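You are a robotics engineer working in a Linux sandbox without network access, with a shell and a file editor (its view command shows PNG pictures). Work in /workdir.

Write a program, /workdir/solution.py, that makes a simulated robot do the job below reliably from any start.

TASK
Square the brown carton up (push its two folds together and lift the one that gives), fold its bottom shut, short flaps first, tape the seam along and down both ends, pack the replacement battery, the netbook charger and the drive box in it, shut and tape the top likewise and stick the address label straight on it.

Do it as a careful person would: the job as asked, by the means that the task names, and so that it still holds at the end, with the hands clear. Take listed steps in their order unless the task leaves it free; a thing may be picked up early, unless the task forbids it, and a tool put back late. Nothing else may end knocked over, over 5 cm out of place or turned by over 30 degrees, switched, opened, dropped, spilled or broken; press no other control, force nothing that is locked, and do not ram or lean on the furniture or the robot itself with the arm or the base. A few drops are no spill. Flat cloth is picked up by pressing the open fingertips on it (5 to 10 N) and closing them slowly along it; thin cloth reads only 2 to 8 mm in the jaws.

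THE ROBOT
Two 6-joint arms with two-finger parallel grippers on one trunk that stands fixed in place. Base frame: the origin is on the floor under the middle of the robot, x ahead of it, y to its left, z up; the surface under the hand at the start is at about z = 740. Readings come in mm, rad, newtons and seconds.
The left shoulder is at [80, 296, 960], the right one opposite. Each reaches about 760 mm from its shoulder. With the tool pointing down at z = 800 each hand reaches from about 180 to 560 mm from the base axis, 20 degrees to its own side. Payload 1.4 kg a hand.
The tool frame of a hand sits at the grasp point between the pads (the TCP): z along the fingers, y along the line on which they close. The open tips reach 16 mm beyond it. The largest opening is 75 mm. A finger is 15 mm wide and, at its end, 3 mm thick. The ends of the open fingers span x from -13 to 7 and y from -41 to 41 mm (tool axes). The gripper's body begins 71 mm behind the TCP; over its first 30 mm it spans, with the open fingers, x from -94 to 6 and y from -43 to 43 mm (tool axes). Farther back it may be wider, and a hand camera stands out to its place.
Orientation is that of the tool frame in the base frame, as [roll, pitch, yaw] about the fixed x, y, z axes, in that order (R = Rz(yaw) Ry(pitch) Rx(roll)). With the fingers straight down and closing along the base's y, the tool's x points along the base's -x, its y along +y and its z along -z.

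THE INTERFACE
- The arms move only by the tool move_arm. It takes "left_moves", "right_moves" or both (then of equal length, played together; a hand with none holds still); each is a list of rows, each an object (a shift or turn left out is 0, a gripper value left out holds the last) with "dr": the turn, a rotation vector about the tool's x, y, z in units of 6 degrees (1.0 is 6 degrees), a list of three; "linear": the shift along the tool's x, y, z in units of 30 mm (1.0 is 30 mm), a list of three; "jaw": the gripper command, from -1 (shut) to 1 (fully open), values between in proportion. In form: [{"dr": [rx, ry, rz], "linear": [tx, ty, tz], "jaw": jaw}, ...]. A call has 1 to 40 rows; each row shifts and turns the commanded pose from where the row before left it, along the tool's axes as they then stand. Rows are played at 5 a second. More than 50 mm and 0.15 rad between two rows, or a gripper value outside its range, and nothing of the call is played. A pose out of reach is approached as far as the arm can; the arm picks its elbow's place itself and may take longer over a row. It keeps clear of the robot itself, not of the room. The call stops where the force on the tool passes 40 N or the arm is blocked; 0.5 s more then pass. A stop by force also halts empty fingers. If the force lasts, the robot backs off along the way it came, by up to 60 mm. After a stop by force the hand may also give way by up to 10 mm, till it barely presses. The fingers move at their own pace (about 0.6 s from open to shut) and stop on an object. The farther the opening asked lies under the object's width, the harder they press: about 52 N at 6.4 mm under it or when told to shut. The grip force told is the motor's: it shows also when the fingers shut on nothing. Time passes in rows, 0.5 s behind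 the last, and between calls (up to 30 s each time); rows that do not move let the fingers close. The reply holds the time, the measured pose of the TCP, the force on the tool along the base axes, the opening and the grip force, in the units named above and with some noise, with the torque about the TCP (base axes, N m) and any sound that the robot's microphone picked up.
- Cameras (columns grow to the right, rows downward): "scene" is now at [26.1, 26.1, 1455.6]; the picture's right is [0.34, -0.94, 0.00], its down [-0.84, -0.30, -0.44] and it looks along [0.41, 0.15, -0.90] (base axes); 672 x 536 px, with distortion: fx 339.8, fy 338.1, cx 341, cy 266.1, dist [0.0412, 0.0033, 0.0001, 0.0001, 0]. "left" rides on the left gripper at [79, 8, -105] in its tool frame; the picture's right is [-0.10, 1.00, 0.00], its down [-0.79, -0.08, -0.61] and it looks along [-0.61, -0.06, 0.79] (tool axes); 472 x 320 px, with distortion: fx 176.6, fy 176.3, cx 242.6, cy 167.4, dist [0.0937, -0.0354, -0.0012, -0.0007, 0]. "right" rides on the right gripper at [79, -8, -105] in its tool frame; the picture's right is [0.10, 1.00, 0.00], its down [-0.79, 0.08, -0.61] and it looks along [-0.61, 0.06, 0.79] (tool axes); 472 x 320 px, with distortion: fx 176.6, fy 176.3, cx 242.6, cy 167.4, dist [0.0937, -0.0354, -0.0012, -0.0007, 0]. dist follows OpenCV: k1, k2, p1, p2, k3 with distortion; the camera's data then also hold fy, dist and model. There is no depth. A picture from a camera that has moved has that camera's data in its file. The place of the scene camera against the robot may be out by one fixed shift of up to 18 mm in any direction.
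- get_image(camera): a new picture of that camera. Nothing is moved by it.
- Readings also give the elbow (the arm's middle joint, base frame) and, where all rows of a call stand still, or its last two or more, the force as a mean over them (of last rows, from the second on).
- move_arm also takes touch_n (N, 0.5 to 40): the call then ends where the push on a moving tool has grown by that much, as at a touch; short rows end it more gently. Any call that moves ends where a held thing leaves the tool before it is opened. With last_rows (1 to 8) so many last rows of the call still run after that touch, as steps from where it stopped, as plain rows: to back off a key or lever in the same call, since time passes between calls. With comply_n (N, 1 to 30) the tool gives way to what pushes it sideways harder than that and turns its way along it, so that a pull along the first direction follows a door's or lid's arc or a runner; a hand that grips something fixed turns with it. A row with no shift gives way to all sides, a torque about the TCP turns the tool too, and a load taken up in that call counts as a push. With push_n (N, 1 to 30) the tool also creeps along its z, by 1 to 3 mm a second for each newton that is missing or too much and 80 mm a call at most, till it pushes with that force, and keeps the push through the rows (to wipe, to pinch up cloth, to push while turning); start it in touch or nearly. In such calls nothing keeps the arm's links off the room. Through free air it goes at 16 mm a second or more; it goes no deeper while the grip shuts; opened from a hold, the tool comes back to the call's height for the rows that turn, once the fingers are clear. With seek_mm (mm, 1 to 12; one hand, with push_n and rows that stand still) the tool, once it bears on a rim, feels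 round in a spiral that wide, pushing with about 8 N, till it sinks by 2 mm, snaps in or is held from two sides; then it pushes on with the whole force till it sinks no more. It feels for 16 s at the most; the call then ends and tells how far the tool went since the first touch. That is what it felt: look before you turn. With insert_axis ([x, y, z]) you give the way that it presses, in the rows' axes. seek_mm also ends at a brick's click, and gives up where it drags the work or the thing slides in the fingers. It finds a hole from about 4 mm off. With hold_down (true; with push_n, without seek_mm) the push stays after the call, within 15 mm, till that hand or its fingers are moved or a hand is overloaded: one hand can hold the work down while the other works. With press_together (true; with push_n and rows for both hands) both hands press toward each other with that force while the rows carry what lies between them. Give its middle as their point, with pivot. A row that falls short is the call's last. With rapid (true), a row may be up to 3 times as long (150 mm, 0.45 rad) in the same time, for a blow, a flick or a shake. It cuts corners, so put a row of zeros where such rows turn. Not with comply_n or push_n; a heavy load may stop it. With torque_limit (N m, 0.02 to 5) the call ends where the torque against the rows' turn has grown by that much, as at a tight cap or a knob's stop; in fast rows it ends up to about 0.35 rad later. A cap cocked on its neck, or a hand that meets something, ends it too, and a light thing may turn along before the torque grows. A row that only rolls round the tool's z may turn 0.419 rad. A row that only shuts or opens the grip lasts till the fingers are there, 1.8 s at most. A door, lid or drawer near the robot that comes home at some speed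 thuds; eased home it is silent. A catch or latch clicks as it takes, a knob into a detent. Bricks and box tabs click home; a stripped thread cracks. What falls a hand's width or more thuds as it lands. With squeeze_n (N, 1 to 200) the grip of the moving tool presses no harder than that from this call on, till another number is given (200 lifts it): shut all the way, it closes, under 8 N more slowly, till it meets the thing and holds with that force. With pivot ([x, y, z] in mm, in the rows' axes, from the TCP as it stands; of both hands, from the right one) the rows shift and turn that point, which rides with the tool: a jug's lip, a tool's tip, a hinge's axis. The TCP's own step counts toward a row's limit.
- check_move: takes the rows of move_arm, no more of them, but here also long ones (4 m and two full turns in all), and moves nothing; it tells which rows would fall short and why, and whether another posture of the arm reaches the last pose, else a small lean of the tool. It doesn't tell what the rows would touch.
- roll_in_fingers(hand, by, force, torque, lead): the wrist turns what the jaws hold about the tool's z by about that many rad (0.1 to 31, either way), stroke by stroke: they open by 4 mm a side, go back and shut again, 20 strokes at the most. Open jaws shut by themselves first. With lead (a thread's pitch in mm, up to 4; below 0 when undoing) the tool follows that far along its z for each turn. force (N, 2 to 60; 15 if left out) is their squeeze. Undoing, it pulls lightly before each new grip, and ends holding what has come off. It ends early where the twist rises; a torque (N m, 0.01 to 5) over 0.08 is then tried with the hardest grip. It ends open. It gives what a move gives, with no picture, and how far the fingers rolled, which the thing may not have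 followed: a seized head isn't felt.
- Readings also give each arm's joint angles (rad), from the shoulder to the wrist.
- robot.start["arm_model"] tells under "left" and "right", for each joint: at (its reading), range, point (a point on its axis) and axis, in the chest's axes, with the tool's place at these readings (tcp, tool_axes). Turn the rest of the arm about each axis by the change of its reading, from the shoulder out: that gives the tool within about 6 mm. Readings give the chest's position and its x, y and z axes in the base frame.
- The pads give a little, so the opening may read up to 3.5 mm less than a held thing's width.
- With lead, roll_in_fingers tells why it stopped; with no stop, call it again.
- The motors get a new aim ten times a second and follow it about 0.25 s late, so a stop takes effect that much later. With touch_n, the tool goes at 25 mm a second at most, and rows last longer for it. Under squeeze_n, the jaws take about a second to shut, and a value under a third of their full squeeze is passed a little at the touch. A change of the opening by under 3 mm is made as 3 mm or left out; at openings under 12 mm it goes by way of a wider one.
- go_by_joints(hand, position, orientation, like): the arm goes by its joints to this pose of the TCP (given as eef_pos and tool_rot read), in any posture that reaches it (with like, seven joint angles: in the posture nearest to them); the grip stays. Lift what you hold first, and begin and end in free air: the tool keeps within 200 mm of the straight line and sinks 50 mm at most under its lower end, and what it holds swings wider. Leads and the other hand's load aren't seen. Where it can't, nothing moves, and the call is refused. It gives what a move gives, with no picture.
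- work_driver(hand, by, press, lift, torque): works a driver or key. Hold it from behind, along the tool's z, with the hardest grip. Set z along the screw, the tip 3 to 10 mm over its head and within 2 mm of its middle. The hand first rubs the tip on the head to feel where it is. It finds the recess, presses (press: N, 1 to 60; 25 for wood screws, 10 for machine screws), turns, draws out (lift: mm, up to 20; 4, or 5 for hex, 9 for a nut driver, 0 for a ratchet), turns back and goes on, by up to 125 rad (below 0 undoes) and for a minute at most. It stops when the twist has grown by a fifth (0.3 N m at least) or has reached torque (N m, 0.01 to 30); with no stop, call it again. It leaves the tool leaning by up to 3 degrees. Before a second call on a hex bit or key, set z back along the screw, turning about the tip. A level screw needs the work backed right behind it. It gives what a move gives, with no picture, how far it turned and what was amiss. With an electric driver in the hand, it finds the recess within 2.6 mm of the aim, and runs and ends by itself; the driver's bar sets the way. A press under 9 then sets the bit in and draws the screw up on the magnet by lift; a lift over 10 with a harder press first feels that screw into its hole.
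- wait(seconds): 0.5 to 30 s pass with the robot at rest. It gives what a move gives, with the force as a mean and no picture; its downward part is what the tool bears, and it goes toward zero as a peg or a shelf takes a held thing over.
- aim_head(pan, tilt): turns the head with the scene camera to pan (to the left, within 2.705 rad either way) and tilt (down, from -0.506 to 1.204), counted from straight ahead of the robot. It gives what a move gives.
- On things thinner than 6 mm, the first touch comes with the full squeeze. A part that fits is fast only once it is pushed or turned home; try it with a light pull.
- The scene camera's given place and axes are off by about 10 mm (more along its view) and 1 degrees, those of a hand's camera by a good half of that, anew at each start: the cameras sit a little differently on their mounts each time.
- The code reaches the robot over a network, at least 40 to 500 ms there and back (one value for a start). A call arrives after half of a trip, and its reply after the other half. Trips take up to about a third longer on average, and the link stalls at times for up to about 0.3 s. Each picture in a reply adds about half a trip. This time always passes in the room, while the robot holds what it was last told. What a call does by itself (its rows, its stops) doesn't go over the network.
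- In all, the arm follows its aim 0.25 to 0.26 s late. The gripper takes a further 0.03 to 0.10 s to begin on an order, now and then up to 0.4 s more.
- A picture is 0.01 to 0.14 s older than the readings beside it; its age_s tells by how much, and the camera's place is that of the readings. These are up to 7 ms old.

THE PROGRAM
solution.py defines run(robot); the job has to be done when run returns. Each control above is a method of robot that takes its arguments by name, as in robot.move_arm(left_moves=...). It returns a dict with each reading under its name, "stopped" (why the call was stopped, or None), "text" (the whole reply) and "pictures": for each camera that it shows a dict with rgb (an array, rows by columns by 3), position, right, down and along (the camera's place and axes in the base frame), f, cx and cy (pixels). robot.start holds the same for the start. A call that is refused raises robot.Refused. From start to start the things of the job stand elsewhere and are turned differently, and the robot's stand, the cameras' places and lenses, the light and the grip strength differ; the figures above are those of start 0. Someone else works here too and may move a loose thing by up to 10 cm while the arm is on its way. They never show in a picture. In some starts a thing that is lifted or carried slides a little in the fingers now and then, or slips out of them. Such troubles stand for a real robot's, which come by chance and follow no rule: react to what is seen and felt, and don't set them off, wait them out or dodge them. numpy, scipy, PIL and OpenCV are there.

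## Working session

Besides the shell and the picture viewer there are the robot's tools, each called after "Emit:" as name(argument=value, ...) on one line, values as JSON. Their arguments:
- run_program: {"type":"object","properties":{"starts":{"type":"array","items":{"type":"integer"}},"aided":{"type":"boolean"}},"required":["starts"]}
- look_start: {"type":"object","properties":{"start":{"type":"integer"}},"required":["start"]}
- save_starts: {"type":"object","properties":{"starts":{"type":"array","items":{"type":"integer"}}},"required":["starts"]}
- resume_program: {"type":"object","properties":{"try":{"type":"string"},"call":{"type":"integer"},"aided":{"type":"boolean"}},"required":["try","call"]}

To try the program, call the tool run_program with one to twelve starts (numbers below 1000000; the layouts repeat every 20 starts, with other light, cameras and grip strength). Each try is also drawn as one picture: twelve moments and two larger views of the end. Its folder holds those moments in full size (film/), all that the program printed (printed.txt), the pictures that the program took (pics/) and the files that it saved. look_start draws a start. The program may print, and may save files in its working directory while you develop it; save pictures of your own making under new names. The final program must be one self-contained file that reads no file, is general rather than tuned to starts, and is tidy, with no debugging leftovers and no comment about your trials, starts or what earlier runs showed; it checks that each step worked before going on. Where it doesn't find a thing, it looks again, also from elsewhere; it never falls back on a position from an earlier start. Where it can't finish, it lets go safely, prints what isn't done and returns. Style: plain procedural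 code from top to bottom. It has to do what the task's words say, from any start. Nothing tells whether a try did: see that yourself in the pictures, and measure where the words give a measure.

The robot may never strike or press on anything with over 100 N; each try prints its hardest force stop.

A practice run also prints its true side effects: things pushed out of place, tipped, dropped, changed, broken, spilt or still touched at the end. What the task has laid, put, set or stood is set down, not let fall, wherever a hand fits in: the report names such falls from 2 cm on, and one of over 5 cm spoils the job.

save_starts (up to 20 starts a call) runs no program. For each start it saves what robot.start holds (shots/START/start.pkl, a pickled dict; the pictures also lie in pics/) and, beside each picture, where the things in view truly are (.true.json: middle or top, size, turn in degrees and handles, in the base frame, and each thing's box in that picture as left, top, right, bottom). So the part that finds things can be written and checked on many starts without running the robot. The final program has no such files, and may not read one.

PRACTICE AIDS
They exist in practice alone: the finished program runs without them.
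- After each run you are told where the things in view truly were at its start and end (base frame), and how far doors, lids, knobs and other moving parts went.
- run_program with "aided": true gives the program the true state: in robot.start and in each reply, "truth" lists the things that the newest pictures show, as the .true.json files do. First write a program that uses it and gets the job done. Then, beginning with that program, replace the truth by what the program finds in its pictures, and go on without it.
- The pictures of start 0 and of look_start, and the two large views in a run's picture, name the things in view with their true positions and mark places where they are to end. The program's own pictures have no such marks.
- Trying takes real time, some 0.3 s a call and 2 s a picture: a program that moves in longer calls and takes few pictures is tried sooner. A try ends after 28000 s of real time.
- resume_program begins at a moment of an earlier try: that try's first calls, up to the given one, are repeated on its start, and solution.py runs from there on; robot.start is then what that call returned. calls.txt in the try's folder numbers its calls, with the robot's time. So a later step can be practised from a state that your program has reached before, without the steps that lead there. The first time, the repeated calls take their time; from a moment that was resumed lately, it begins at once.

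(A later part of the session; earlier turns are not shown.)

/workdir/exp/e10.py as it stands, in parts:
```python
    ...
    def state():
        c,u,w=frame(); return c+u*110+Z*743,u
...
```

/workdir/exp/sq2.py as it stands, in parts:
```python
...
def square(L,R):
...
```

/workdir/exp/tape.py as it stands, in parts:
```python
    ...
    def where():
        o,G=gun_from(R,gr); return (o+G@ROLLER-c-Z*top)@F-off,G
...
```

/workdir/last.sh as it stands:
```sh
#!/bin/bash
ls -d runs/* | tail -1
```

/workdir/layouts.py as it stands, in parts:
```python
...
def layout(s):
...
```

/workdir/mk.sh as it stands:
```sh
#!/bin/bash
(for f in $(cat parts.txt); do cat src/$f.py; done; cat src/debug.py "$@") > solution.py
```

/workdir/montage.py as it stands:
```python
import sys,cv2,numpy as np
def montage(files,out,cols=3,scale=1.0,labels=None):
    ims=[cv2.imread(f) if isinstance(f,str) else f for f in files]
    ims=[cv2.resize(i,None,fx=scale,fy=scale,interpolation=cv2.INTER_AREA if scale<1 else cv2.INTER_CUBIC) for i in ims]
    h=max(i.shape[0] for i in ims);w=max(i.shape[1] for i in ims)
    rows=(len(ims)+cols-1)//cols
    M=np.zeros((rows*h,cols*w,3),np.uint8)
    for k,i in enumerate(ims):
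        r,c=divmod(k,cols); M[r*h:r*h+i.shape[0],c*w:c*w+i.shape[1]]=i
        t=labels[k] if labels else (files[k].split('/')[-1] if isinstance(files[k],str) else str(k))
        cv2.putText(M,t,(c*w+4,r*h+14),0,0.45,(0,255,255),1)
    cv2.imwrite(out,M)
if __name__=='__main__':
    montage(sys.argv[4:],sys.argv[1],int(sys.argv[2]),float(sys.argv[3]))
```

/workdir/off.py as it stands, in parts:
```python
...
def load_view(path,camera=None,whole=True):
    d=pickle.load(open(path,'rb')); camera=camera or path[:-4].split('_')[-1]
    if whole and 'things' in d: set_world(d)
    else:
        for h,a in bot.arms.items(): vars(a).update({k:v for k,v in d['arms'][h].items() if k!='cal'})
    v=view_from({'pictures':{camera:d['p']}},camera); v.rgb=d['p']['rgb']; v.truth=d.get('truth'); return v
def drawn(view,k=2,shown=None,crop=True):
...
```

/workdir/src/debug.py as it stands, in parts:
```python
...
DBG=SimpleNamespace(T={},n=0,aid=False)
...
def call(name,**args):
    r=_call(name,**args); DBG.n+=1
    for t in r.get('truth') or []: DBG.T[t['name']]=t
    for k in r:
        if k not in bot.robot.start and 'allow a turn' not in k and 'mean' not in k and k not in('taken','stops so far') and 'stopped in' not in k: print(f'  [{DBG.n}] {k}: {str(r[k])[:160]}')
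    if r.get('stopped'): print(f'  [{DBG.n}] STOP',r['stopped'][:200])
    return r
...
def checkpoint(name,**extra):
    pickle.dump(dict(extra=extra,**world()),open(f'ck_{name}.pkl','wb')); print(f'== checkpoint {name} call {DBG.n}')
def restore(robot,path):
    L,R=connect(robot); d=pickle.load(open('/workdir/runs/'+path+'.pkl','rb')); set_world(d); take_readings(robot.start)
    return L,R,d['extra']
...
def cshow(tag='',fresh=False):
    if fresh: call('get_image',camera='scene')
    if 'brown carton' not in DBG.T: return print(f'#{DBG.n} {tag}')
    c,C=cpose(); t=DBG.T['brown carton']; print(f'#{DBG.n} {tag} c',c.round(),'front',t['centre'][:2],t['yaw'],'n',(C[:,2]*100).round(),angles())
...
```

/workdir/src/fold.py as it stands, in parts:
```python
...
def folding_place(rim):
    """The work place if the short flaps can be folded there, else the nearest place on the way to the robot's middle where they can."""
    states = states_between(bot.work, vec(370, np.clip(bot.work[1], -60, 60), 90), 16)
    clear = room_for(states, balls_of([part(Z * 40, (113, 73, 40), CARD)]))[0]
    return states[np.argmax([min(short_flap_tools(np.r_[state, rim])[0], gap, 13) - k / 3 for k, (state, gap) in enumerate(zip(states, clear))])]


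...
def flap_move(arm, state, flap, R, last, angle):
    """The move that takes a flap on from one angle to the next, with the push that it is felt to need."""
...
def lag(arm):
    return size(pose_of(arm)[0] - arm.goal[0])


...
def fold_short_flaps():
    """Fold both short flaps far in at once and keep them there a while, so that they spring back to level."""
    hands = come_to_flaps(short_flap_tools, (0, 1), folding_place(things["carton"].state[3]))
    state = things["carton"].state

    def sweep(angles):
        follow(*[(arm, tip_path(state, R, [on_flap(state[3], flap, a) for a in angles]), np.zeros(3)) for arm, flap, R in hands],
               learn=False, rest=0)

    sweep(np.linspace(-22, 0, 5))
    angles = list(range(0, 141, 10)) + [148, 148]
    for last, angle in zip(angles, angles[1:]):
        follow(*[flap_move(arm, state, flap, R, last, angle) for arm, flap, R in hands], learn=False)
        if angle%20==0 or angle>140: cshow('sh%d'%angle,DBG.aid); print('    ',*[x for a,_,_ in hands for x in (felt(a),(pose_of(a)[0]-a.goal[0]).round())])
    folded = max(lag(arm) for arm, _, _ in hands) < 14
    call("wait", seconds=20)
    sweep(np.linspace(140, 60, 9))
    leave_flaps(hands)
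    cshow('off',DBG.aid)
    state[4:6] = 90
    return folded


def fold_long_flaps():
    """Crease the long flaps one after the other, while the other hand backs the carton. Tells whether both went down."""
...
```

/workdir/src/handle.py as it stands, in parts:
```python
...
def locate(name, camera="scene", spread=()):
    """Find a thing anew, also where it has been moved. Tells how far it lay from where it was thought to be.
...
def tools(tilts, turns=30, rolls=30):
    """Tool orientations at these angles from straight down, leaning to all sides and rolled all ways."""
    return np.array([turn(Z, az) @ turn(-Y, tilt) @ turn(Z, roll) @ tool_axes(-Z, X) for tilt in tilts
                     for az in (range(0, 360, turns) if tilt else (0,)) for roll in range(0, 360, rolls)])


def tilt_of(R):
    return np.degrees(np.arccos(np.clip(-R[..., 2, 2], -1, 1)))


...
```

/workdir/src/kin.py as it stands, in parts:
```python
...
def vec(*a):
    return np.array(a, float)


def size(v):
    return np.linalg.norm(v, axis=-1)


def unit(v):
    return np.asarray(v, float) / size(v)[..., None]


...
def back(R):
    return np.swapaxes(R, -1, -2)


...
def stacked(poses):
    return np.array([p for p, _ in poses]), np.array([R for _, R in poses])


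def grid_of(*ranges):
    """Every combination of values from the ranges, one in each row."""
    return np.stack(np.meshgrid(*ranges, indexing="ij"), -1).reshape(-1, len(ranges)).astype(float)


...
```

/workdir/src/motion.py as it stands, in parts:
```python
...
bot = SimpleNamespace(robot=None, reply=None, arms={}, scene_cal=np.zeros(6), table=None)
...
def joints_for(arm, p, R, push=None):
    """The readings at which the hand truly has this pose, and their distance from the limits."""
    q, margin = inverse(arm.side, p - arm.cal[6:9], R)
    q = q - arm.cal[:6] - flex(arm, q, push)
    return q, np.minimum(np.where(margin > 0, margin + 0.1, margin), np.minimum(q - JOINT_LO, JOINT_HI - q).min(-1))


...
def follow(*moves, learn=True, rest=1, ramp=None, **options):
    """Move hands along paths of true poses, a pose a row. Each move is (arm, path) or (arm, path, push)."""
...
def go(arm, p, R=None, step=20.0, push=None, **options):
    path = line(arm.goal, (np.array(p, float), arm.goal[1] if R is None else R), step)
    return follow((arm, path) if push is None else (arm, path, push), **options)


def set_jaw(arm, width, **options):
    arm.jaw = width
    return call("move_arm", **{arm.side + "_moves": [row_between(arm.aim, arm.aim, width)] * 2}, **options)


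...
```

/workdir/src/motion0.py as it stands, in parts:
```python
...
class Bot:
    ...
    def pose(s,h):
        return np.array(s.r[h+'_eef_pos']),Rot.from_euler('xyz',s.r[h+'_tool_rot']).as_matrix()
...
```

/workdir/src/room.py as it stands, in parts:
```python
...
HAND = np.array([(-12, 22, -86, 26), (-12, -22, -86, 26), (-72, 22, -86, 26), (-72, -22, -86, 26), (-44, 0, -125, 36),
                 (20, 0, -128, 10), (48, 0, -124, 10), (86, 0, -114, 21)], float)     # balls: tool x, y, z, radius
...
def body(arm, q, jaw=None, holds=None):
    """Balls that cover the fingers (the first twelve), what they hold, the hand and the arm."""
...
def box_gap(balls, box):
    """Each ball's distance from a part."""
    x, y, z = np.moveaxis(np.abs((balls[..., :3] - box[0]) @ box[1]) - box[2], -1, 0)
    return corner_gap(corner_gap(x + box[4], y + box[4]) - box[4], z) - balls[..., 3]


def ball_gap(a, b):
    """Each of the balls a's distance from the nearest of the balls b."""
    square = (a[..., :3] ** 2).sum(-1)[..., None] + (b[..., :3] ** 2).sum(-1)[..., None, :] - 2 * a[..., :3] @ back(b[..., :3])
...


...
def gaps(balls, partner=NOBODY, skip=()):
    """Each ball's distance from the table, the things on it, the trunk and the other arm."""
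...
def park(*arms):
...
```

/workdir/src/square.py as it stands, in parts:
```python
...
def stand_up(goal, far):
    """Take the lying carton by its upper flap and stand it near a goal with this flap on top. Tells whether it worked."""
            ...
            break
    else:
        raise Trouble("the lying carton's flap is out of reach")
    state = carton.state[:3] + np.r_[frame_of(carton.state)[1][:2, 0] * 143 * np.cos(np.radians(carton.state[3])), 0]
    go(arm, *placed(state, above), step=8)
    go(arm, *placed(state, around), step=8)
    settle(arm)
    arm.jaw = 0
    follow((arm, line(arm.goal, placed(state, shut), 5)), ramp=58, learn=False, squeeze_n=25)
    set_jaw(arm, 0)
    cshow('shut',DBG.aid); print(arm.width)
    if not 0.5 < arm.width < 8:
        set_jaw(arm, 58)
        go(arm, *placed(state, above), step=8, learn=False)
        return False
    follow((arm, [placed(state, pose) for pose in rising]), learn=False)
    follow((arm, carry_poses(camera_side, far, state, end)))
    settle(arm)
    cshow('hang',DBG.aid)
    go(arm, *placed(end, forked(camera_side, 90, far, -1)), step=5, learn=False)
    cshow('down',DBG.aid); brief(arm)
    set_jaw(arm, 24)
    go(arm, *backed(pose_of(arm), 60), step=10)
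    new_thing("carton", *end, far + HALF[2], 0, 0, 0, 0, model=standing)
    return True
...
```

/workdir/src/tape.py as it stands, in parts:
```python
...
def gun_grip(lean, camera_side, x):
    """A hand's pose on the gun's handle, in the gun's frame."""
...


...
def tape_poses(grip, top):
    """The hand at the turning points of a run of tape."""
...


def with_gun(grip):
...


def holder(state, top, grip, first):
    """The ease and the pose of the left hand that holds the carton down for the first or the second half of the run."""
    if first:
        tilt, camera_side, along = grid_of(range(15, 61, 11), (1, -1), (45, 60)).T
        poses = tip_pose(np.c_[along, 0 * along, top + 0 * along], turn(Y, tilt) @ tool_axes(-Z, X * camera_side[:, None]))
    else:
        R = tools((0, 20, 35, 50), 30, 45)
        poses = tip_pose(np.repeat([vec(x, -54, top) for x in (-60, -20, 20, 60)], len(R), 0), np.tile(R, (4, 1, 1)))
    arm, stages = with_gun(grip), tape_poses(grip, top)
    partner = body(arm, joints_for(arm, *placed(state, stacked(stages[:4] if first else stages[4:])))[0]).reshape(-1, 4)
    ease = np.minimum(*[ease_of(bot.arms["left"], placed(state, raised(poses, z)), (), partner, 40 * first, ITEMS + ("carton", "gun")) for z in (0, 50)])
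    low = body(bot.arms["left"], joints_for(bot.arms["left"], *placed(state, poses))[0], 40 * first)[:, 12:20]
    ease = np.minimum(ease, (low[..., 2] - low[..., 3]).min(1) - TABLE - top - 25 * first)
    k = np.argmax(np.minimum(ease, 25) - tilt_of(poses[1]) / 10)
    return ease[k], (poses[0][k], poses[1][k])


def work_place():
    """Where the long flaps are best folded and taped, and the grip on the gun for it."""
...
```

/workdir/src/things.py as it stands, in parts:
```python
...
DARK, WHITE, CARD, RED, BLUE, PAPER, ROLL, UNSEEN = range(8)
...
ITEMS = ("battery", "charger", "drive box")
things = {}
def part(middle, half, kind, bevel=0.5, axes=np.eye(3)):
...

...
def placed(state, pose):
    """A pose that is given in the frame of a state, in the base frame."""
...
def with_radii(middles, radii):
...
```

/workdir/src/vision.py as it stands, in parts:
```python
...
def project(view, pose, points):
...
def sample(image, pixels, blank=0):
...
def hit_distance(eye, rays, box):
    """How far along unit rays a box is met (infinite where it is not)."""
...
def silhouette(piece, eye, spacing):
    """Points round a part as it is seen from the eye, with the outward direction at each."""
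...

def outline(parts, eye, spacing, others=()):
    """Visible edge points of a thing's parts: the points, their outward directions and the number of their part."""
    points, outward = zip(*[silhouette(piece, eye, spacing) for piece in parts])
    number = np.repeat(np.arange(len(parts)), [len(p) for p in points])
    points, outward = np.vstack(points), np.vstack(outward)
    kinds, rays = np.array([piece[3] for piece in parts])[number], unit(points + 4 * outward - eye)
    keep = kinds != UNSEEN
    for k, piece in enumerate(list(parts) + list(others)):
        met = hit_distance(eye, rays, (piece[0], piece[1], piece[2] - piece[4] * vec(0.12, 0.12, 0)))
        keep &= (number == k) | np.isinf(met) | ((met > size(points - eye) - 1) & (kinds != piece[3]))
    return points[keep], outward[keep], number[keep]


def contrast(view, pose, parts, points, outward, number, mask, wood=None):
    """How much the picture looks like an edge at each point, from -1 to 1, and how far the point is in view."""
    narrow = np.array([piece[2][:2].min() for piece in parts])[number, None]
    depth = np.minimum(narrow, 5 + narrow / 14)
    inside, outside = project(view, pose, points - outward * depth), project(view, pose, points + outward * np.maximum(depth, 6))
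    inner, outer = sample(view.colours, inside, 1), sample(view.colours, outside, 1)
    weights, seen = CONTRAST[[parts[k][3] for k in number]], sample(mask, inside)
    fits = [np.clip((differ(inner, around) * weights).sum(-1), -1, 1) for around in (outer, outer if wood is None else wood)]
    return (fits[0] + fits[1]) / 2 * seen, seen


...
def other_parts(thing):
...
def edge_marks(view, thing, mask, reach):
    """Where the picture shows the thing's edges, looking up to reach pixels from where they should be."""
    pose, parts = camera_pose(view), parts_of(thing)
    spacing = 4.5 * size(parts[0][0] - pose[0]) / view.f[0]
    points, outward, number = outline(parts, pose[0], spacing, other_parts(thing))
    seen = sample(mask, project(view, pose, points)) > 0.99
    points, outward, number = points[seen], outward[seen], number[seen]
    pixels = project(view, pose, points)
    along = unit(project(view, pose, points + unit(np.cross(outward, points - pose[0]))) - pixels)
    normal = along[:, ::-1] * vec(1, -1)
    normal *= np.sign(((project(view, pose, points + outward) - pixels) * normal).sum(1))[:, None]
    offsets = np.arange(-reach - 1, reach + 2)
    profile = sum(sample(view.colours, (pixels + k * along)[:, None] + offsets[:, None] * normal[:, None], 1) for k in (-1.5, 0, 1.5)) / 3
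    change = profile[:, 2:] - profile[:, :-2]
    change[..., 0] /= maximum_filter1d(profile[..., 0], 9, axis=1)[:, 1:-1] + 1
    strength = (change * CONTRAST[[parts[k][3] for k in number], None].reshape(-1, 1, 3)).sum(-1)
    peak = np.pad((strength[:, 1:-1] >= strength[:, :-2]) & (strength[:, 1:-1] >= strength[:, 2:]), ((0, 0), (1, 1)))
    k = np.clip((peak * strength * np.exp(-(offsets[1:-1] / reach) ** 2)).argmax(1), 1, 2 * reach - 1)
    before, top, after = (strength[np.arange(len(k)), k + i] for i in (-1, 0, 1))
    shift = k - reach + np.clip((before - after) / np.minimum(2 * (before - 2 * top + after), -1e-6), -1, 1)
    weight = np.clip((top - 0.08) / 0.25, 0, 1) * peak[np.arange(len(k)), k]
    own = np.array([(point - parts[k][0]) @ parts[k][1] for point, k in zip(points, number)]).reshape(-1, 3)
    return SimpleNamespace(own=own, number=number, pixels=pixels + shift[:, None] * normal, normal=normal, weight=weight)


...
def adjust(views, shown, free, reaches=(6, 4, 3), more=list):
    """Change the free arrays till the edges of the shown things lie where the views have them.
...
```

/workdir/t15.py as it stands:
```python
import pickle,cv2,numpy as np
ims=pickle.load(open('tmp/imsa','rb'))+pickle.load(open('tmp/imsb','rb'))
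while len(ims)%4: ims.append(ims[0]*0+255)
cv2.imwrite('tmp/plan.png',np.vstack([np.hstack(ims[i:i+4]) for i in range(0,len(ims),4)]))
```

```bash
cd /workdir && cat > t16.py <<'EOF'
exec(open('off.py').read()); exec(open('layouts.py').read())
layout(9); gr=gun_grip(10,1,-38)
for st in (vec(455,-80,150),vec(455,40,150)):
  for first in (True,False):
    e,P=holder(st,164,gr,first); print(st,first,e,P[0],tilt_of(P[1]))
    b=body(L,joints_for(L,*placed(st,P))[0],40*first); print(gaps(b,skip=ITEMS+('carton','gun')).min(),joints_for(L,*placed(st,P))[1])
    arm=with_gun(gr); B=body(arm,joints_for(arm,*placed(st,stacked(tape_poses(gr,164))))[0]); print(ball_gap(b,B).min(1),ball_gap(b,B).argmin(1))
EOF
python t16.py
```

```text
[455. -80. 150.] True -13.015138503910244 [ 69.6   0.  176.8] 37.0
108.85532024497806 1.0879466787372383
[128.9 116.3 111.4  28.3 -39.1 -29.9 -33.8 -23.6 -28.1] [15 15 21 21 20 20 20 13 23]
[455. -80. 150.] False 4.476889991599222 [-13.9 -64.6 174.3] 50.00000000000001
88.58289327272243 0.35773281417201763
[104.5  91.9  94.3  31.3  36.5  45.3  48.8  50.4  45.3] [ 6  6  6  6  6 19 19 19 19]
[455.  40. 150.] True -12.710398607380121 [ 69.6   0.  176.8] 37.0
108.96773474840055 1.0356317430498825
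[128.9 116.3 113.9  30.8 -39.3 -29.6 -33.6 -23.2 -26.6] [15 15 21 21 20 20 20 13 23]
[455.  40. 150.] False 2.768087087483565 [-13.9 -64.6 174.3] 50.00000000000001
99.56005741943162 0.5126704826285885
[104.5  91.8  94.1  30.8  37.   35.7  33.7  28.2  45.3] [ 6  6  6  6  6 22 29 29 19]
```

```bash
cd /workdir && python - <<'EOF'
s=open('src/tape.py').read()
i=s.index('    low = body(bot'); j=s.index('    k = np.argmax(np.minimum(ease, 25)')
s=s[:i]+'''    hand = with_radii(poses[0][:, None] + HAND[:, :3] @ back(poses[1]), HAND[:, 3])
    ease = np.minimum(ease, box_gap(hand, part(Z * top / 2, (113, 73, top / 2), CARD)).min(1) + 5)
'''+s[j:]
s=s.replace("tilt, camera_side, along = grid_of(range(15, 61, 11), (1, -1), (45, 60)).T","tilt, camera_side, along = grid_of(range(25, 56, 10), (1, -1), (50, 70)).T").replace("R = tools((0, 20, 35, 50), 30, 45)","R = tools((20, 35, 50, 62), 30, 45)")
open('src/tape.py','w').write(s)
EOF
python t16.py | grep -E "True|False"
export OMP_NUM_THREADS=1 OPENBLAS_NUM_THREADS=1
time ((python t14.py a 0 1 2 4 5 6 > tmp/a 2>&1) & (python t14.py b 9 11 12 13 17 > tmp/b 2>&1); wait); cat tmp/a tmp/b; python t15.py
```

```text
[455. -80. 150.] True 31.479982351310625 [ 83.1   0.  173.2] 55.00000000000001
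[455. -80. 150.] False 21.740463517890632 [-52.9 -66.2 171.5] 61.999999999999986
[455.  40. 150.] True 31.497792134514782 [ 83.1   0.  173.2] 55.00000000000001
[455.  40. 150.] False 12.371003067614183 [-52.9 -66.2 171.5] 61.999999999999986
0 work [425.  40. 175.] [-59.   14.1  22.9] 30.34162188360437 21.312347804442666
   S [349.   69.9 -94.7] F [404.6  40.  143.4] [404.6  40.  143.4] land 12 left -1 [329.6 120.  -81.6] 30
1 work [455.   0. 150.] [ 7.8 20.6 23.2] 118.87706008958436 21.423190223217034
   S [ 443.3   -3.6 -105.7] F [441.    0.  140.1] [455.   0. 150.] land 13 right 1 [351.  -80.  -24.9] 10
2 work [455.   0. 150.] [ 7.8 20.6 20.3] 25.39830072224987 21.788304689451323
   S [ 342.   -76.5 -102.3] F [441.    0.  140.1] [455.   0. 150.] land 13 right 1 [351.  -80.  -24.9] 10
4 work [455. -20. 150.] [ 4.  20.5 26.6] 32.5309268707268 21.398798790064077
   S [355.7 -93.7 -77. ] F [441.  -20.  140.1] [455. -20. 150.] land 13 right 1 [351.  -80.  -24.9] 10
5 work [470.  60. 155.] [15.  27.  29.1] 40.65195946132603 20.51697662994367
   S [ 389.5  -10.9 -105. ] F [432.9  60.  130.9] [445.   60.  138.8] land 12 left -1 [342.9 140.  -79.1] 29
6 work [455. -20. 150.] [ 4.  20.5 26.6] 127.7576605167717 21.398798790064077
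   S [ 403.4 -142.5  -85.8] F [441.  -20.  140.1] [455. -20. 150.] land 13 right 1 [351.  -80.  -24.9] 10
9 work [455.   0. 150.] [ 7.8 20.6 23.2] 78.91330294337578 21.423190223217034
   S [351.3 -32.9 -97.1] F [441.    0.  140.1] [455.   0. 150.] land 13 right 1 [351.  -80.  -24.9] 10
11 work [455. -80. 150.] [-57.4  20.5  26.5] 108.31512542858299 21.32595331090998
   S [ 476.3 -160.9  -93.3] F [449.5 -78.7 146.1] [455. -80. 150.] land 13 right 1 [ 374.5 -118.7  -33.9] 13
12 work [425. 120. 175.] [ 4.4 14.3 20.4] 61.665340992053004 21.609195667941755
   S [ 349.5   36.5 -102.6] F [400.7  93.5 137.5] [400.7  93.5 137.5] land 12 left -1 [340.7 133.5 -87.5] 25
13 work [425.  20. 170.] [-59.   14.1  22.8] 52.941173561074166 23.855322403147802
   S [346.2  84.3 -98.5] F [411.3  20.  150. ] [404.6  20.  140.3] land 12 left -1 [ 351.3   80.  -150. ] 10
17 work [455. -20. 150.] [ 4.  20.5 26.6] 70.20762296555581 21.398798790064077
   S [376.7 -78.2 -90.2] F [441.  -20.  140.1] [455. -20. 150.] land 13 right 1 [351.  -80.  -24.9] 10
real	2m13.530s
user	3m30.294s
sys	0m30.084s
```

```bash
cd /workdir && cat > exp/f4.py <<'EOF'
def run(robot):
    L,R,_=restore(robot,'047_start33/ck_c'); DBG.aid=True
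    bot.work,bot.grip=work_place()
    park(L,R); print(locate('carton','scene',[3]),things['carton'].state)
    print(stand_up(folding_place(161),115.5)); park(L,R); print(locate('carton','scene'),things['carton'].state); cshow('up',True); checkpoint('d')
    print(fold_short_flaps()); park(L,R); checkpoint('e')
    print(fold_long_flaps()); park(L,R); print(locate('carton','scene',[.01,.01,.01,8,8]),things['carton'].state); cshow('creased',True); checkpoint('f')
EOF
./mk.sh exp/f4.py && python -c "import solution"
```

```text
(no output)
```

Emit:
resume_program(try="047_start33", call=165, aided=true)

```text
start 33: the program crashed; ended at 741 s after 177 calls; force stops 5, the hardest at 47 N; side effects: none; picture: runs/048_start33/film.png
truly, at the start (base frame, mm): brown carton middle [249.0, 105.0, 742.0], turned -74.0 degrees; replacement battery middle [371.0, 323.0, 749.0], turned 168.0 degrees; brown carton inside top [211.0, 94.0, 813.0], turned -74.0 degrees; netbook charger middle [498.0, 48.0, 754.0], turned 109.0 degrees; drive box middle [516.0, 206.0, 751.0], turned 175.0 degrees; address label middle [506.0, -178.0, 815.0], turned -98.0 degrees; brown carton back wall middle [287.0, -30.0, 751.0], turned to 178.0 degrees (shut 90.0, open 0.0); brown carton back bottom flap middle [209.0, -52.0, 751.0], turned to 0.0 degrees (shut 90.0, open 0.0); brown carton back top flap middle [366.0, -8.0, 751.0], turned to 0.0 degrees (shut 90.0, open 0.0); brown carton left top flap middle [313.0, 165.0, 748.0], turned to 0.0 degrees (shut 90.0, open 0.0); brown carton front bottom flap middle [171.0, 83.0, 742.0], turned to 0.0 degrees (shut 90.0, open 0.0); brown carton left wall middle [238.0, 143.0, 748.0], turned to 2.0 degrees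 (shut 90.0, open 0.0); brown carton front top flap middle [328.0, 127.0, 742.0], turned to 0.0 degrees (shut 90.0, open 0.0); brown carton left bottom flap middle [164.0, 122.0, 748.0], turned to 0.0 degrees (shut 90.0, open 0.0); label feeder middle [531.0, -182.0, 777.0], turned -98.0 degrees; red tape gun middle [460.0, -357.0, 769.0], turned 2.0 degrees
truly, at the end (base frame, mm): replacement battery middle [373.0, 364.0, 749.0], turned 174.0 degrees; brown carton inside top [272.0, 235.0, 814.0], turned -94.0 degrees; netbook charger middle [410.0, 238.0, 764.0], turned 159.0 degrees; drive box middle [533.0, 239.0, 751.0], turned 152.0 degrees; address label middle [506.0, -178.0, 815.0], turned -98.0 degrees; folded blue t-shirt middle [313.0, -680.0, 771.0], turned -89.0 degrees; folded grey t-shirt middle [305.0, -688.0, 750.0], turned -91.0 degrees
truly, parts that move: brown carton back wall turns from 90 (shut) to 0 (open) degrees: 178 at the start, 45 to 178 on the way, 178 at the end; brown carton back bottom flap turns from 90 (shut) to 0 (open) degrees: 0 at the start, -28.4 to 0.2 on the way, -15.8 at the end; brown carton back top flap turns from 90 (shut) to 0 (open) degrees: 0 at the start, 0 to 0.1 on the way, 0.1 at the end; brown carton left top flap turns from 90 (shut) to 0 (open) degrees: 0 at the start, -0.8 to 1.4 on the way, 0.4 at the end; brown carton front bottom flap turns from 90 (shut) to 0 (open) degrees: 0 at the start, 0 to 0.2 on the way, 0.1 at the end; brown carton left wall turns from 90 (shut) to 0 (open) degrees: 2 at the start, 2 to 135 on the way, 2 at the end; brown carton front top flap turns from 90 (shut) to 0 (open) degrees: 0 at the start, 0 to 0.6 on the way, -0 at the end; brown carton left bottom flap turns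 from 90 (shut) to 0 (open) degrees: 0 at the start, 0 to 0 on the way, 0 at the end
2] STOP stopped in row 5 (right hand): the force on the tool passed its limit at 47 N (the readings are from after the stop); the commanded pose is now the measured one
  [213] STOP stopped in row 4 (right hand): the force on the tool passed its limit at 46 N (the readings are from after the stop); the commanded pose is now the measured one
#214 sh100 c [330. 124. 799.] front [331.0, 167.0] -92.0 n [100.  -3.  -0.] bbf:-15 lw:52
     [-0.  0.  0.] [-0.  0. -0.] [-0. -0. -0.] [-0. -0. -0.]
#217 sh120 c [309. 164. 768.] front [314.0, 230.0] -94.0 n [100.  -7.  -0.] bbf:-15 lw:20
     [  0.4  -0.9 -10.3] [6. 2. 3.] [  0.1   5.7 -10.2] [ -5. -21.  -6.]
#220 sh140 c [308. 166. 759.] front [312.0, 234.0] -94.0 n [100.  -7.  -0.] bbf:-15 lw:12
     [  0.7   0.5 -10.1] [-1.  7.  0.] [  0.    4.6 -10. ] [-13. -26.  -9.]
#222 sh148 c [308. 166. 756.] front [312.0, 235.0] -94.0 n [100.  -7.  -0.] bbf:-15 lw:10
     [ 0.9  0.6 -9.9] [-1.  7. -0.] [  0.2   5.1 -10.5] [-13. -28.  -9.]
#224 sh148 c [308. 166. 756.] front [312.0, 235.0] -94.0 n [100.  -7.  -0.] bbf:-15 lw:10
     [ 1.  -0.4 -9.7] [-3.  6. -1.] [  0.2   5.7 -10.7] [ -6. -17.  -4.]
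#228 off c [308. 172. 776.] front [312.0, 234.0] -94.0 n [100.  -8.  -0.] bbf:-15 lw:27
False
== checkpoint e call 230
drag [355.8  74.  -92. ] [425.  20. -10.] left 1.0 -1.0 -10.0 0.0 132 12
move charger -3 left [539.  95. 113.] [405. 250. 158.] 15.0
take charger left 39.9
#335 dragged c [306. 162. 746.] front [312.0, 232.0] -94.0 n [100.  -8.  -0.] bbf:-15
    l p [424.4  72.  874.9] err [-2.3 -0.3 -0.7] [-0.1  0.6  0.5] felt [ 0.   0.1 -0.2] w 0.0
Traceback (most recent call last):
  File "solution.py", line 1686, in run
    print(fold_long_flaps()); park(L,R); print(locate('carton','scene',[.01,.01,.01,8,8]),things['carton'].state); cshow('creased',True); checkpoint('f')
          ~~~~~~~~~~~~~~~^^
  File "solution.py", line 1544, in fold_long_flaps
    hands = come_to_flaps(long_flap_tools, (2, 3), bot.work)
  File "solution.py", line 1501, in come_to_flaps
    drag(place)
    ~~~~^^^^^^^
  File "solution.py", line 1474, in drag
    locate("carton")
    ~~~~~~^^^^^^^^^^
  File "solution.py", line 942, in locate
    raise Trouble("the %s is not to be seen" % name)
<run_path>.Trouble: the carton is not to be seen
```

```bash
cd /workdir && head -c 2200 $(./last.sh)/printed.txt; ls $(./last.sh) | head -30
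```

```text
work [425.  20. 170.] [-61.   14.1  22.8] 45.79188779573411 23.864037509441566
9.117666100763977 [336.2  83.4 -91.7  86.1]
landing 8.93874725608336 right 1 [351.3 -60.  -30. ]
#183 shut c [358.  72. 818.] front [351.0, 73.0] -92.0 n [ 99.  -3. -10.] bbf:-28 lw:90
12.0
False
19.01727815698883 [351.9  80.3 -91.   87.6]
#190 up c [351.  71. 814.] front [351.0, 74.0] -92.0 n [100.  -4.  -0.] bbf:-16 lw:90
== checkpoint d call 190
tools 30 [(np.float64(30.0), array([ 5.,  0., -9.]), array([-9.,  0., -5.])), (np.float64(30.0), array([-5.,  0., -9.]), array([ 9., -0., -5.]))]
#202 sh20 c [351.  70. 814.] front [351.0, 74.0] -92.0 n [100.  -3.  -0.] bbf:-16 lw:87
     [ -0.2  -8.4 -11.2] [10. 17.  7.] [  1.8   9.9 -12.7] [ -2. -22.   7.]
#205 sh40 c [352.  70. 814.] front [352.0, 74.0] -92.0 n [100.  -3.  -0.] bbf:-16 lw:86
     [ -1.2 -13.4 -19. ] [37. 30. 15.] [  3.5  14.8 -25.9] [ -4. -39.  13.]
  [206] STOP stopped in row 4 (right hand): the force on the tool passed its limit at 42 N (the readings are from after the stop); the commanded pose is now the measured one
#208 sh60 c [350.  62. 812.] front [351.0, 75.0] -92.0 n [100.  -4.  -0.] bbf:-16 lw:79
     [ -0.7  -9.2 -14.5] [39. 26. 26.] [  2.9  15.6 -23.3] [ -3. -61.  26.]
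  [209] STOP stopped in row 3 (right hand): the force on the tool passed its limit at 43 N (the readings are from after the stop); the commanded pose is now the measured one
  [210] STOP stopped in row 4 (right hand): the force on the tool passed its limit at 44 N (the readings are from after the stop); the commanded pose is now the measured one
#211 sh80 c [350.  56. 811.] front [351.0, 75.0] -92.0 n [100.  -4.  -0.] bbf:-16 lw:74
     [-0.  0.  0.] [-0.  0. -0.] [ 0.  0. -0.] [-0.  0. -0.]
  [212] STOP stopped in row 5 (right hand): the force on the tool passed its limit at 47 N (the readings are from after the stop); the commanded pose is now the measured one
  [213] STOP stopped in row 4 (right hand): the force on the tool passed its limit at 46 N (the readings are from after the stop); the commanded pose is now the measured one
#214 sh100 c [330. 124. 799.] front [331.0, 167.0] -92.0 n [100.  -3.  -0.] bbf:-15 lw:52
     [-0.  0.  0.] [-0.calls.txt
ck_d.pkl
ck_e.pkl
film
film.png
pics
printed.txt
solution.py
v169_scene.pkl
v169_scene.png
v174_right.pkl
v174_right.png
v189_scene.pkl
v189_scene.png
v198_left.pkl
v198_left.png
v237_left.pkl
v237_left.png
v246_left.pkl
v246_left.png
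v253_left.pkl
v253_left.png
v262_left.pkl
v262_left.png
v269_left.pkl
v269_left.png
v278_left.pkl
v278_left.png
v285_left.pkl
v285_left.png
```

```bash
cd /workdir && python - <<'EOF'
s=open('src/square.py').read()
s=s.replace('''ramp=58, learn=False, squeeze_n=25)''','''ramp=58, learn=False, squeeze_n=45)''')
s=s.replace('''    if not 0.5 < arm.width < 8:
        set_jaw(arm, 58)
        go(arm, *placed(state, above), step=8, learn=False)
        return False
    follow((arm, [placed(state, pose) for pose in rising]), learn=False)
''','''    rising = [placed(state, pose) for pose in rising] if 0.5 < arm.width < 20 else []
    follow((arm, [arm.goal] + rising), learn=False)
    cshow('risen',DBG.aid); print(arm.width)
    if not 0.5 < arm.width < 8:
        follow((arm, rising[::-1] + [placed(state, shut)]), learn=False)
        set_jaw(arm, 58)
        go(arm, *placed(state, above), step=8, learn=False)
        return False
''')
open('src/square.py','w').write(s)
s=open('src/fold.py').read()
s=s.replace('''        follow(*[flap_move(arm, state, flap, R, last, angle) for arm, flap, R in hands], learn=False)
''','''        stopped = follow(*[flap_move(arm, state, flap, R, last, angle) for arm, flap, R in hands], learn=False)
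        off = np.inf if stopped else max(lag(arm) for arm, _, _ in hands)
        if off > 25:
            break
''').replace('''    folded = max(lag(arm) for arm, _, _ in hands) < 14
    call("wait", seconds=20)
    sweep(np.linspace(140, 60, 9))
''','''    else:
        call("wait", seconds=20)
        state[4:6] = 90
    sweep(np.linspace(angle - 8, max(angle - 90, -20), 9))
''').replace('''    state[4:6] = 90
    return folded''','''    return off < 14''')
open('src/fold.py','w').write(s)
s=open('exp/f4.py').read()
s=s.replace("print(stand_up(folding_place(161),115.5));","assert stand_up(folding_place(161),115.5);").replace("print(fold_short_flaps());","assert fold_short_flaps();")
open('exp/f4.py','w').write(s)
EOF
./mk.sh exp/f4.py && python -c "import solution"
```

```text
(no output)
```

Emit:
resume_program(try="047_start33", call=165, aided=true)

```text
start 33: the program crashed; ended at 501 s after 47 calls; force stops 0; side effects: none; picture: runs/049_start33/film.png
truly, at the start (base frame, mm): brown carton middle [249.0, 105.0, 742.0], turned -74.0 degrees; replacement battery middle [371.0, 323.0, 749.0], turned 168.0 degrees; brown carton inside top [211.0, 94.0, 813.0], turned -74.0 degrees; netbook charger middle [498.0, 48.0, 754.0], turned 109.0 degrees; drive box middle [516.0, 206.0, 751.0], turned 175.0 degrees; address label middle [506.0, -178.0, 815.0], turned -98.0 degrees; brown carton back wall middle [287.0, -30.0, 751.0], turned to 178.0 degrees (shut 90.0, open 0.0); brown carton back bottom flap middle [209.0, -52.0, 751.0], turned to 0.0 degrees (shut 90.0, open 0.0); brown carton back top flap middle [366.0, -8.0, 751.0], turned to 0.0 degrees (shut 90.0, open 0.0); brown carton left top flap middle [313.0, 165.0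, 748.0], turned to 0.0 degrees (shut 90.0, open 0.0); brown carton front bottom flap middle [171.0, 83.0, 742.0], turned to 0.0 degrees (shut 90.0, open 0.0); brown carton left wall middle [238.0, 143.0, 748.0], turned to 2.0 degrees (shut 90.0, open 0.0); brown carton front top flap middle [328.0, 127.0, 742.0], turned to 0.0 degrees (shut 90.0, open 0.0); brown carton left bottom flap middle [164.0, 122.0, 748.0], turned to 0.0 degrees (shut 90.0, open 0.0); label feeder middle [531.0, -182.0, 777.0], turned -98.0 degrees; red tape gun middle [460.0, -357.0, 769.0], turned 2.0 degrees
truly, at the end (base frame, mm): brown carton middle [376.0, 61.0, 742.0], turned -30.0 degrees; replacement battery middle [371.0, 323.0, 749.0], turned 168.0 degrees; netbook charger middle [554.0, 111.0, 754.0], turned 132.0 degrees; drive box middle [533.0, 239.0, 751.0], turned 152.0 degrees; address label middle [506.0, -178.0, 815.0], turned -98.0 degrees; folded blue t-shirt middle [313.0, -680.0, 771.0], turned -89.0 degrees; folded grey t-shirt middle [305.0, -688.0, 750.0], turned -91.0 degrees
truly, parts that move: brown carton back wall turns from 90 (shut) to 0 (open) degrees: 178 at the start, 89.4 to 178 on the way, 114.8 at the end; brown carton back bottom flap turns from 90 (shut) to 0 (open) degrees: 0 at the start, -81.7 to 0.5 on the way, -44.4 at the end; brown carton back top flap turns from 90 (shut) to 0 (open) degrees: 0 at the start, 0 to 0 on the way, 0 at the end; brown carton left top flap turns from 90 (shut) to 0 (open) degrees: 0 at the start, -0.4 to 1.4 on the way, -0.4 at the end; brown carton front bottom flap turns from 90 (shut) to 0 (open) degrees: 0 at the start, 0 to 0.3 on the way, 0.3 at the end; brown carton left wall turns from 90 (shut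) to 0 (open) degrees: 2 at the start, 2 to 90.6 on the way, 65.2 at the end; brown carton front top flap turns from 90 (shut) to 0 (open) degrees: 0 at the start, 0 to 0 on the way, 0 at the end; brown carton left bottom flap turns from 90 (shut) to 0 (open) degrees: 0 at the start, 0 to 0 on the way, 0 at the end
work [425.  20. 170.] [-61.   14.1  22.8] 45.79188779573411 23.864037509441566
7.5604757531548845 [336.4  85.1 -92.1  86.5]
landing 9.22780298429149 right 1 [351.3 -60.  -30. ]
landing 12.407880948205655 right 1 [351.3 -80.  -30. ]
landing 12.407880948205655 right 1 [351.3 -80.  -30. ]
landing 12.407880948205655 right 1 [351.3 -80.  -30. ]
#197 shut c [388.  74. 812.] front [381.0, 109.0] -91.0 n [ 99.  -2. -13.] bbf:-38 lw:59
2.7
#199 risen c [412.  70. 859.] front [375.0, 90.0] -89.0 n [ 85.   1. -53.] bbf:-18 lw:72
2.5
#203 hang c [394.  20. 820.] front [369.0, 24.0] -31.0 n [ 51.  85. -14.] bbf:-75 lw:69
#205 down c [390.  26. 809.] front [359.0, 41.0] -31.0 n [51. 86. -5.] bbf:-81 lw:60
    r p [385.9 -21.1 931.3] err [ 0.1 -1.   3.4] [-0.3 -0.5  0.3] felt [ 0.1  0.4 -1.3] w 2.7
Traceback (most recent call last):
  File "solution.py", line 1690, in run
    assert stand_up(folding_place(161),115.5); park(L,R); print(locate('carton','scene'),things['carton'].state); cshow('up',True); checkpoint('d')
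                                                                ~~~~~~^^^^^^^^^^^^^^^^^^
  File "solution.py", line 942, in locate
    raise Trouble("the %s is not to be seen" % name)
<run_path>.Trouble: the carton is not to be seen
```

```bash
cd /workdir && ls $(./last.sh)/v*.pkl && cat > t17.py <<'EOF'
exec(open('off.py').read())
ims=[]
for f in sys.argv[1:]:
    v=load_view(f); t=things['carton']; s0=t.state.copy(); a=drawn(v,1,[t],False)
    fit=adjust([v],[t],[(t.state,t.state.copy(),np.r_[12,12,8,3,np.full(9,.01)][:len(s0)])],(8,5,3)); print(f[-14:],s0,t.state,fit)
    ims+=[a,drawn(v,1,[t],False)]
cv2.imwrite('tmp/v.png',np.vstack([np.hstack(ims[i:i+2]) for i in range(0,len(ims),2)]))
EOF
python t17.py $(ls $(./last.sh)/v*right.pkl | head -3)
```

```text
runs/049_start33/v169_scene.pkl
runs/049_start33/v174_right.pkl
runs/049_start33/v177_right.pkl
runs/049_start33/v181_right.pkl
runs/049_start33/v185_scene.pkl
runs/049_start33/v190_right.pkl
runs/049_start33/v210_scene.pkl
runs/049_start33/v212_scene.pkl
v174_right.pkl [336.4  85.1 -92.1  86.5] [331.4  87.2 -92.   87.9] [np.float64(0.3870967741935484)]
v177_right.pkl [340.5 108.1 -89.   82.2] [343.9  95.9 -90.6  83.2] [np.float64(0.6)]
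v181_right.pkl [343.9  95.9 -90.6  83.2] [343.  101.  -88.9  82.8] [np.float64(0.4)]
```

View /workdir/tmp/v.png

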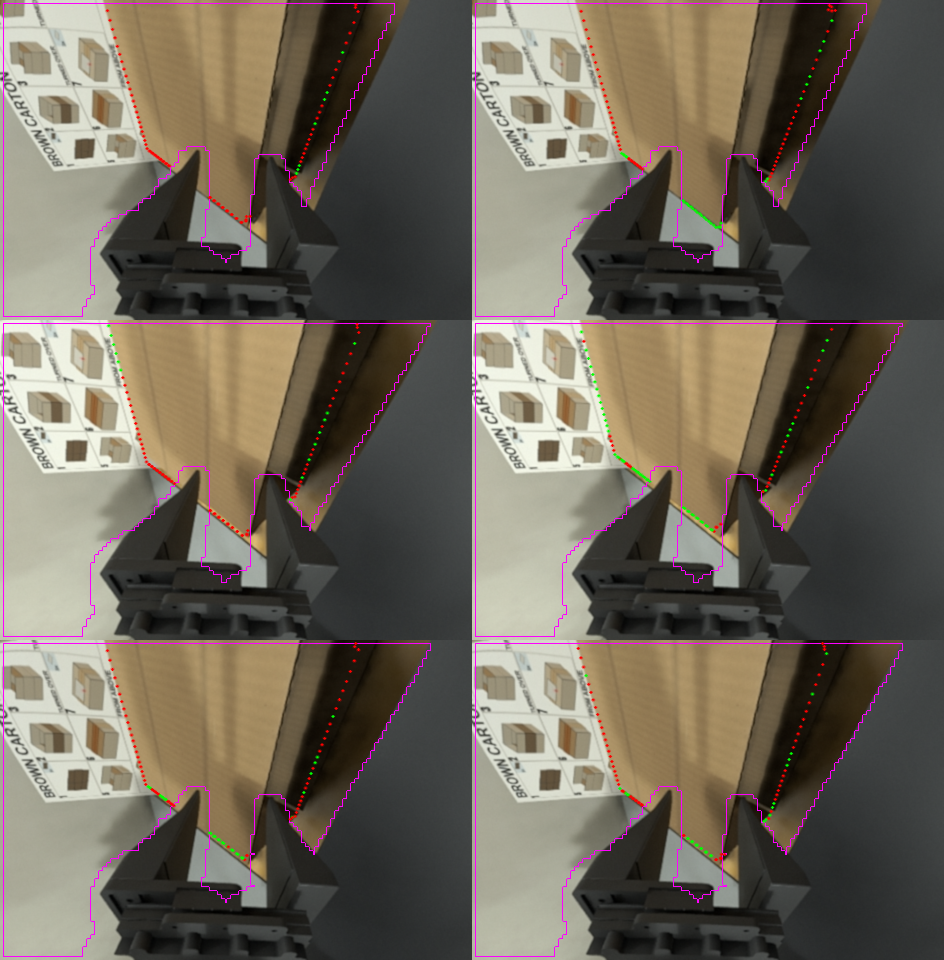

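```bash
cd /workdir && python - <<'EOF'
s=open('src/vision.py').read()
old=s[s.index('def outline('):s.index('def contrast(')]
new='''def outline(parts, eye, spacing, others=(), inner=False):
    """Visible edge points of a thing's parts: the points, their outward directions and the number of their part.

    Edges of card that are seen against other card count only if inner is set; then it is also told which these are."""
    points, outward = zip(*[silhouette(piece, eye, spacing) for piece in parts])
    number = np.repeat(np.arange(len(parts)), [len(p) for p in points])
    points, outward = np.vstack(points), np.vstack(outward)
    kinds, faces = (np.array([piece[i] for piece in parts])[number] for i in (3, 1))
    rays, far = unit(points + 4 * outward - eye), size(points - eye)
    keep, within = kinds != UNSEEN, np.zeros(len(points), bool)
    for k, piece in enumerate(list(parts) + list(others)):
        met = hit_distance(eye, rays, (piece[0], piece[1], piece[2] - piece[4] * vec(0.12, 0.12, 0)))
        met[number == k] = np.inf
        flush = (np.abs(faces[:, :, 2] @ piece[1][:, 2]) > 0.95) & (met < far + 25)
        alike = (kinds == piece[3]) & np.isfinite(met)
        keep &= np.where(alike, inner & (kinds == CARD) & ~flush & (met > far - 5), met > far - 1)
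        within |= alike
    return (points[keep], outward[keep], number[keep], within[keep])[:3 + inner]


'''
s=s.replace(old,new)
s=s.replace('''    points, outward, number = outline(parts, pose[0], spacing, other_parts(thing))
    seen = sample(mask, project(view, pose, points)) > 0.99
    points, outward, number = points[seen], outward[seen], number[seen]
''','''    edges = outline(parts, pose[0], spacing, other_parts(thing), True)
    points, outward, number, within = (one[sample(mask, project(view, pose, edges[0])) > 0.99] for one in edges)
''')
s=s.replace('''None].reshape(-1, 1, 3)).sum(-1)
''','''None].reshape(-1, 1, 3)).sum(-1)
    strength[within] = 1.5 * np.abs(change[within, :, 0])
''')
open('src/vision.py','w').write(s)
EOF
cat > t17.py <<'EOF'
exec(open('off.py').read())
ims=[]
for f in sys.argv[1:]:
    v=load_view('runs/'+f+'.pkl'); t=things['carton']; s0=t.state.copy()
    fit=adjust([v],[t],[(t.state,t.state.copy(),np.r_[12,12,8,3 if len(s0)==4 else .01,np.full(9,5.)][:len(s0)])],(8,5,3)); 
    for x in v.truth or []: DBG.T[x['name']]=x
    print(f[-14:],s0,t.state,np.round(fit[0],2),end=' '); cshow()
    im=drawn(v,4 if v.camera=='scene' else 1,[t],v.camera=='scene'); ims.append(cv2.resize(im,None,fx=340/im.shape[0],fy=340/im.shape[0],interpolation=cv2.INTER_AREA))
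w=max(i.shape[1] for i in ims); ims=[np.pad(i,((0,0),(0,w-i.shape[1]),(0,0))) for i in ims]
while len(ims)%3: ims.append(ims[0]*0)
cv2.imwrite('tmp/v.png',np.vstack([np.hstack(ims[i:i+3]) for i in range(0,len(ims),3)]))
EOF
ls runs/047_start33/v*scene.pkl; python t17.py 049_start33/v169_scene 049_start33/v174_right 049_start33/v185_scene 048_start33/v189_scene $(ls runs/047_start33/v*scene.pkl | tail -1 | sed 's/runs.//;s/.pkl//')
```

```text
runs/047_start33/v124_scene.pkl
runs/047_start33/v169_scene.pkl
runs/047_start33/v201_scene.pkl
t33/v169_scene [337.3  92.4 -91.   90. ] [331.3  90.1 -91.3  84.7] 0.5 #169  c [330.  70. 814.] front [330.0, 69.0] -92.0 n [100.  -3.  -0.] lw:90
t33/v174_right [336.4  85.1 -92.1  86.5] [333.7  82.6 -91.3  90.1] 0.41 #174  c [330.  70. 814.] front [330.0, 69.0] -92.0 n [100.  -3.  -0.] lw:90
t33/v185_scene [343.  101.  -88.9  82.8] [341.7 106.5 -90.   81.5] 0.29 #185  c [346.  64. 814.] front [363.0, 59.0] -89.0 n [100.  -3.  -0.] lw:90
t33/v189_scene [335.   88.8 -90.2  87.6] [352.   85.8 -90.8  85.3] 0.39 #189  c [351.  71. 814.] front [351.0, 74.0] -92.0 n [100.  -4.  -0.] bbf:-16 lw:90
t33/v201_scene [390. -40. -90. 161.   0.   0.   0.   0.] [393.1 -34.6 -86.8 161.    4.4  -3.4  -3.8   1.9] 0.3 #201  c [404.  -1. 856.] front [332.0, -8.0] -68.0 n [  -0.   -0. -100.] lw:73
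```

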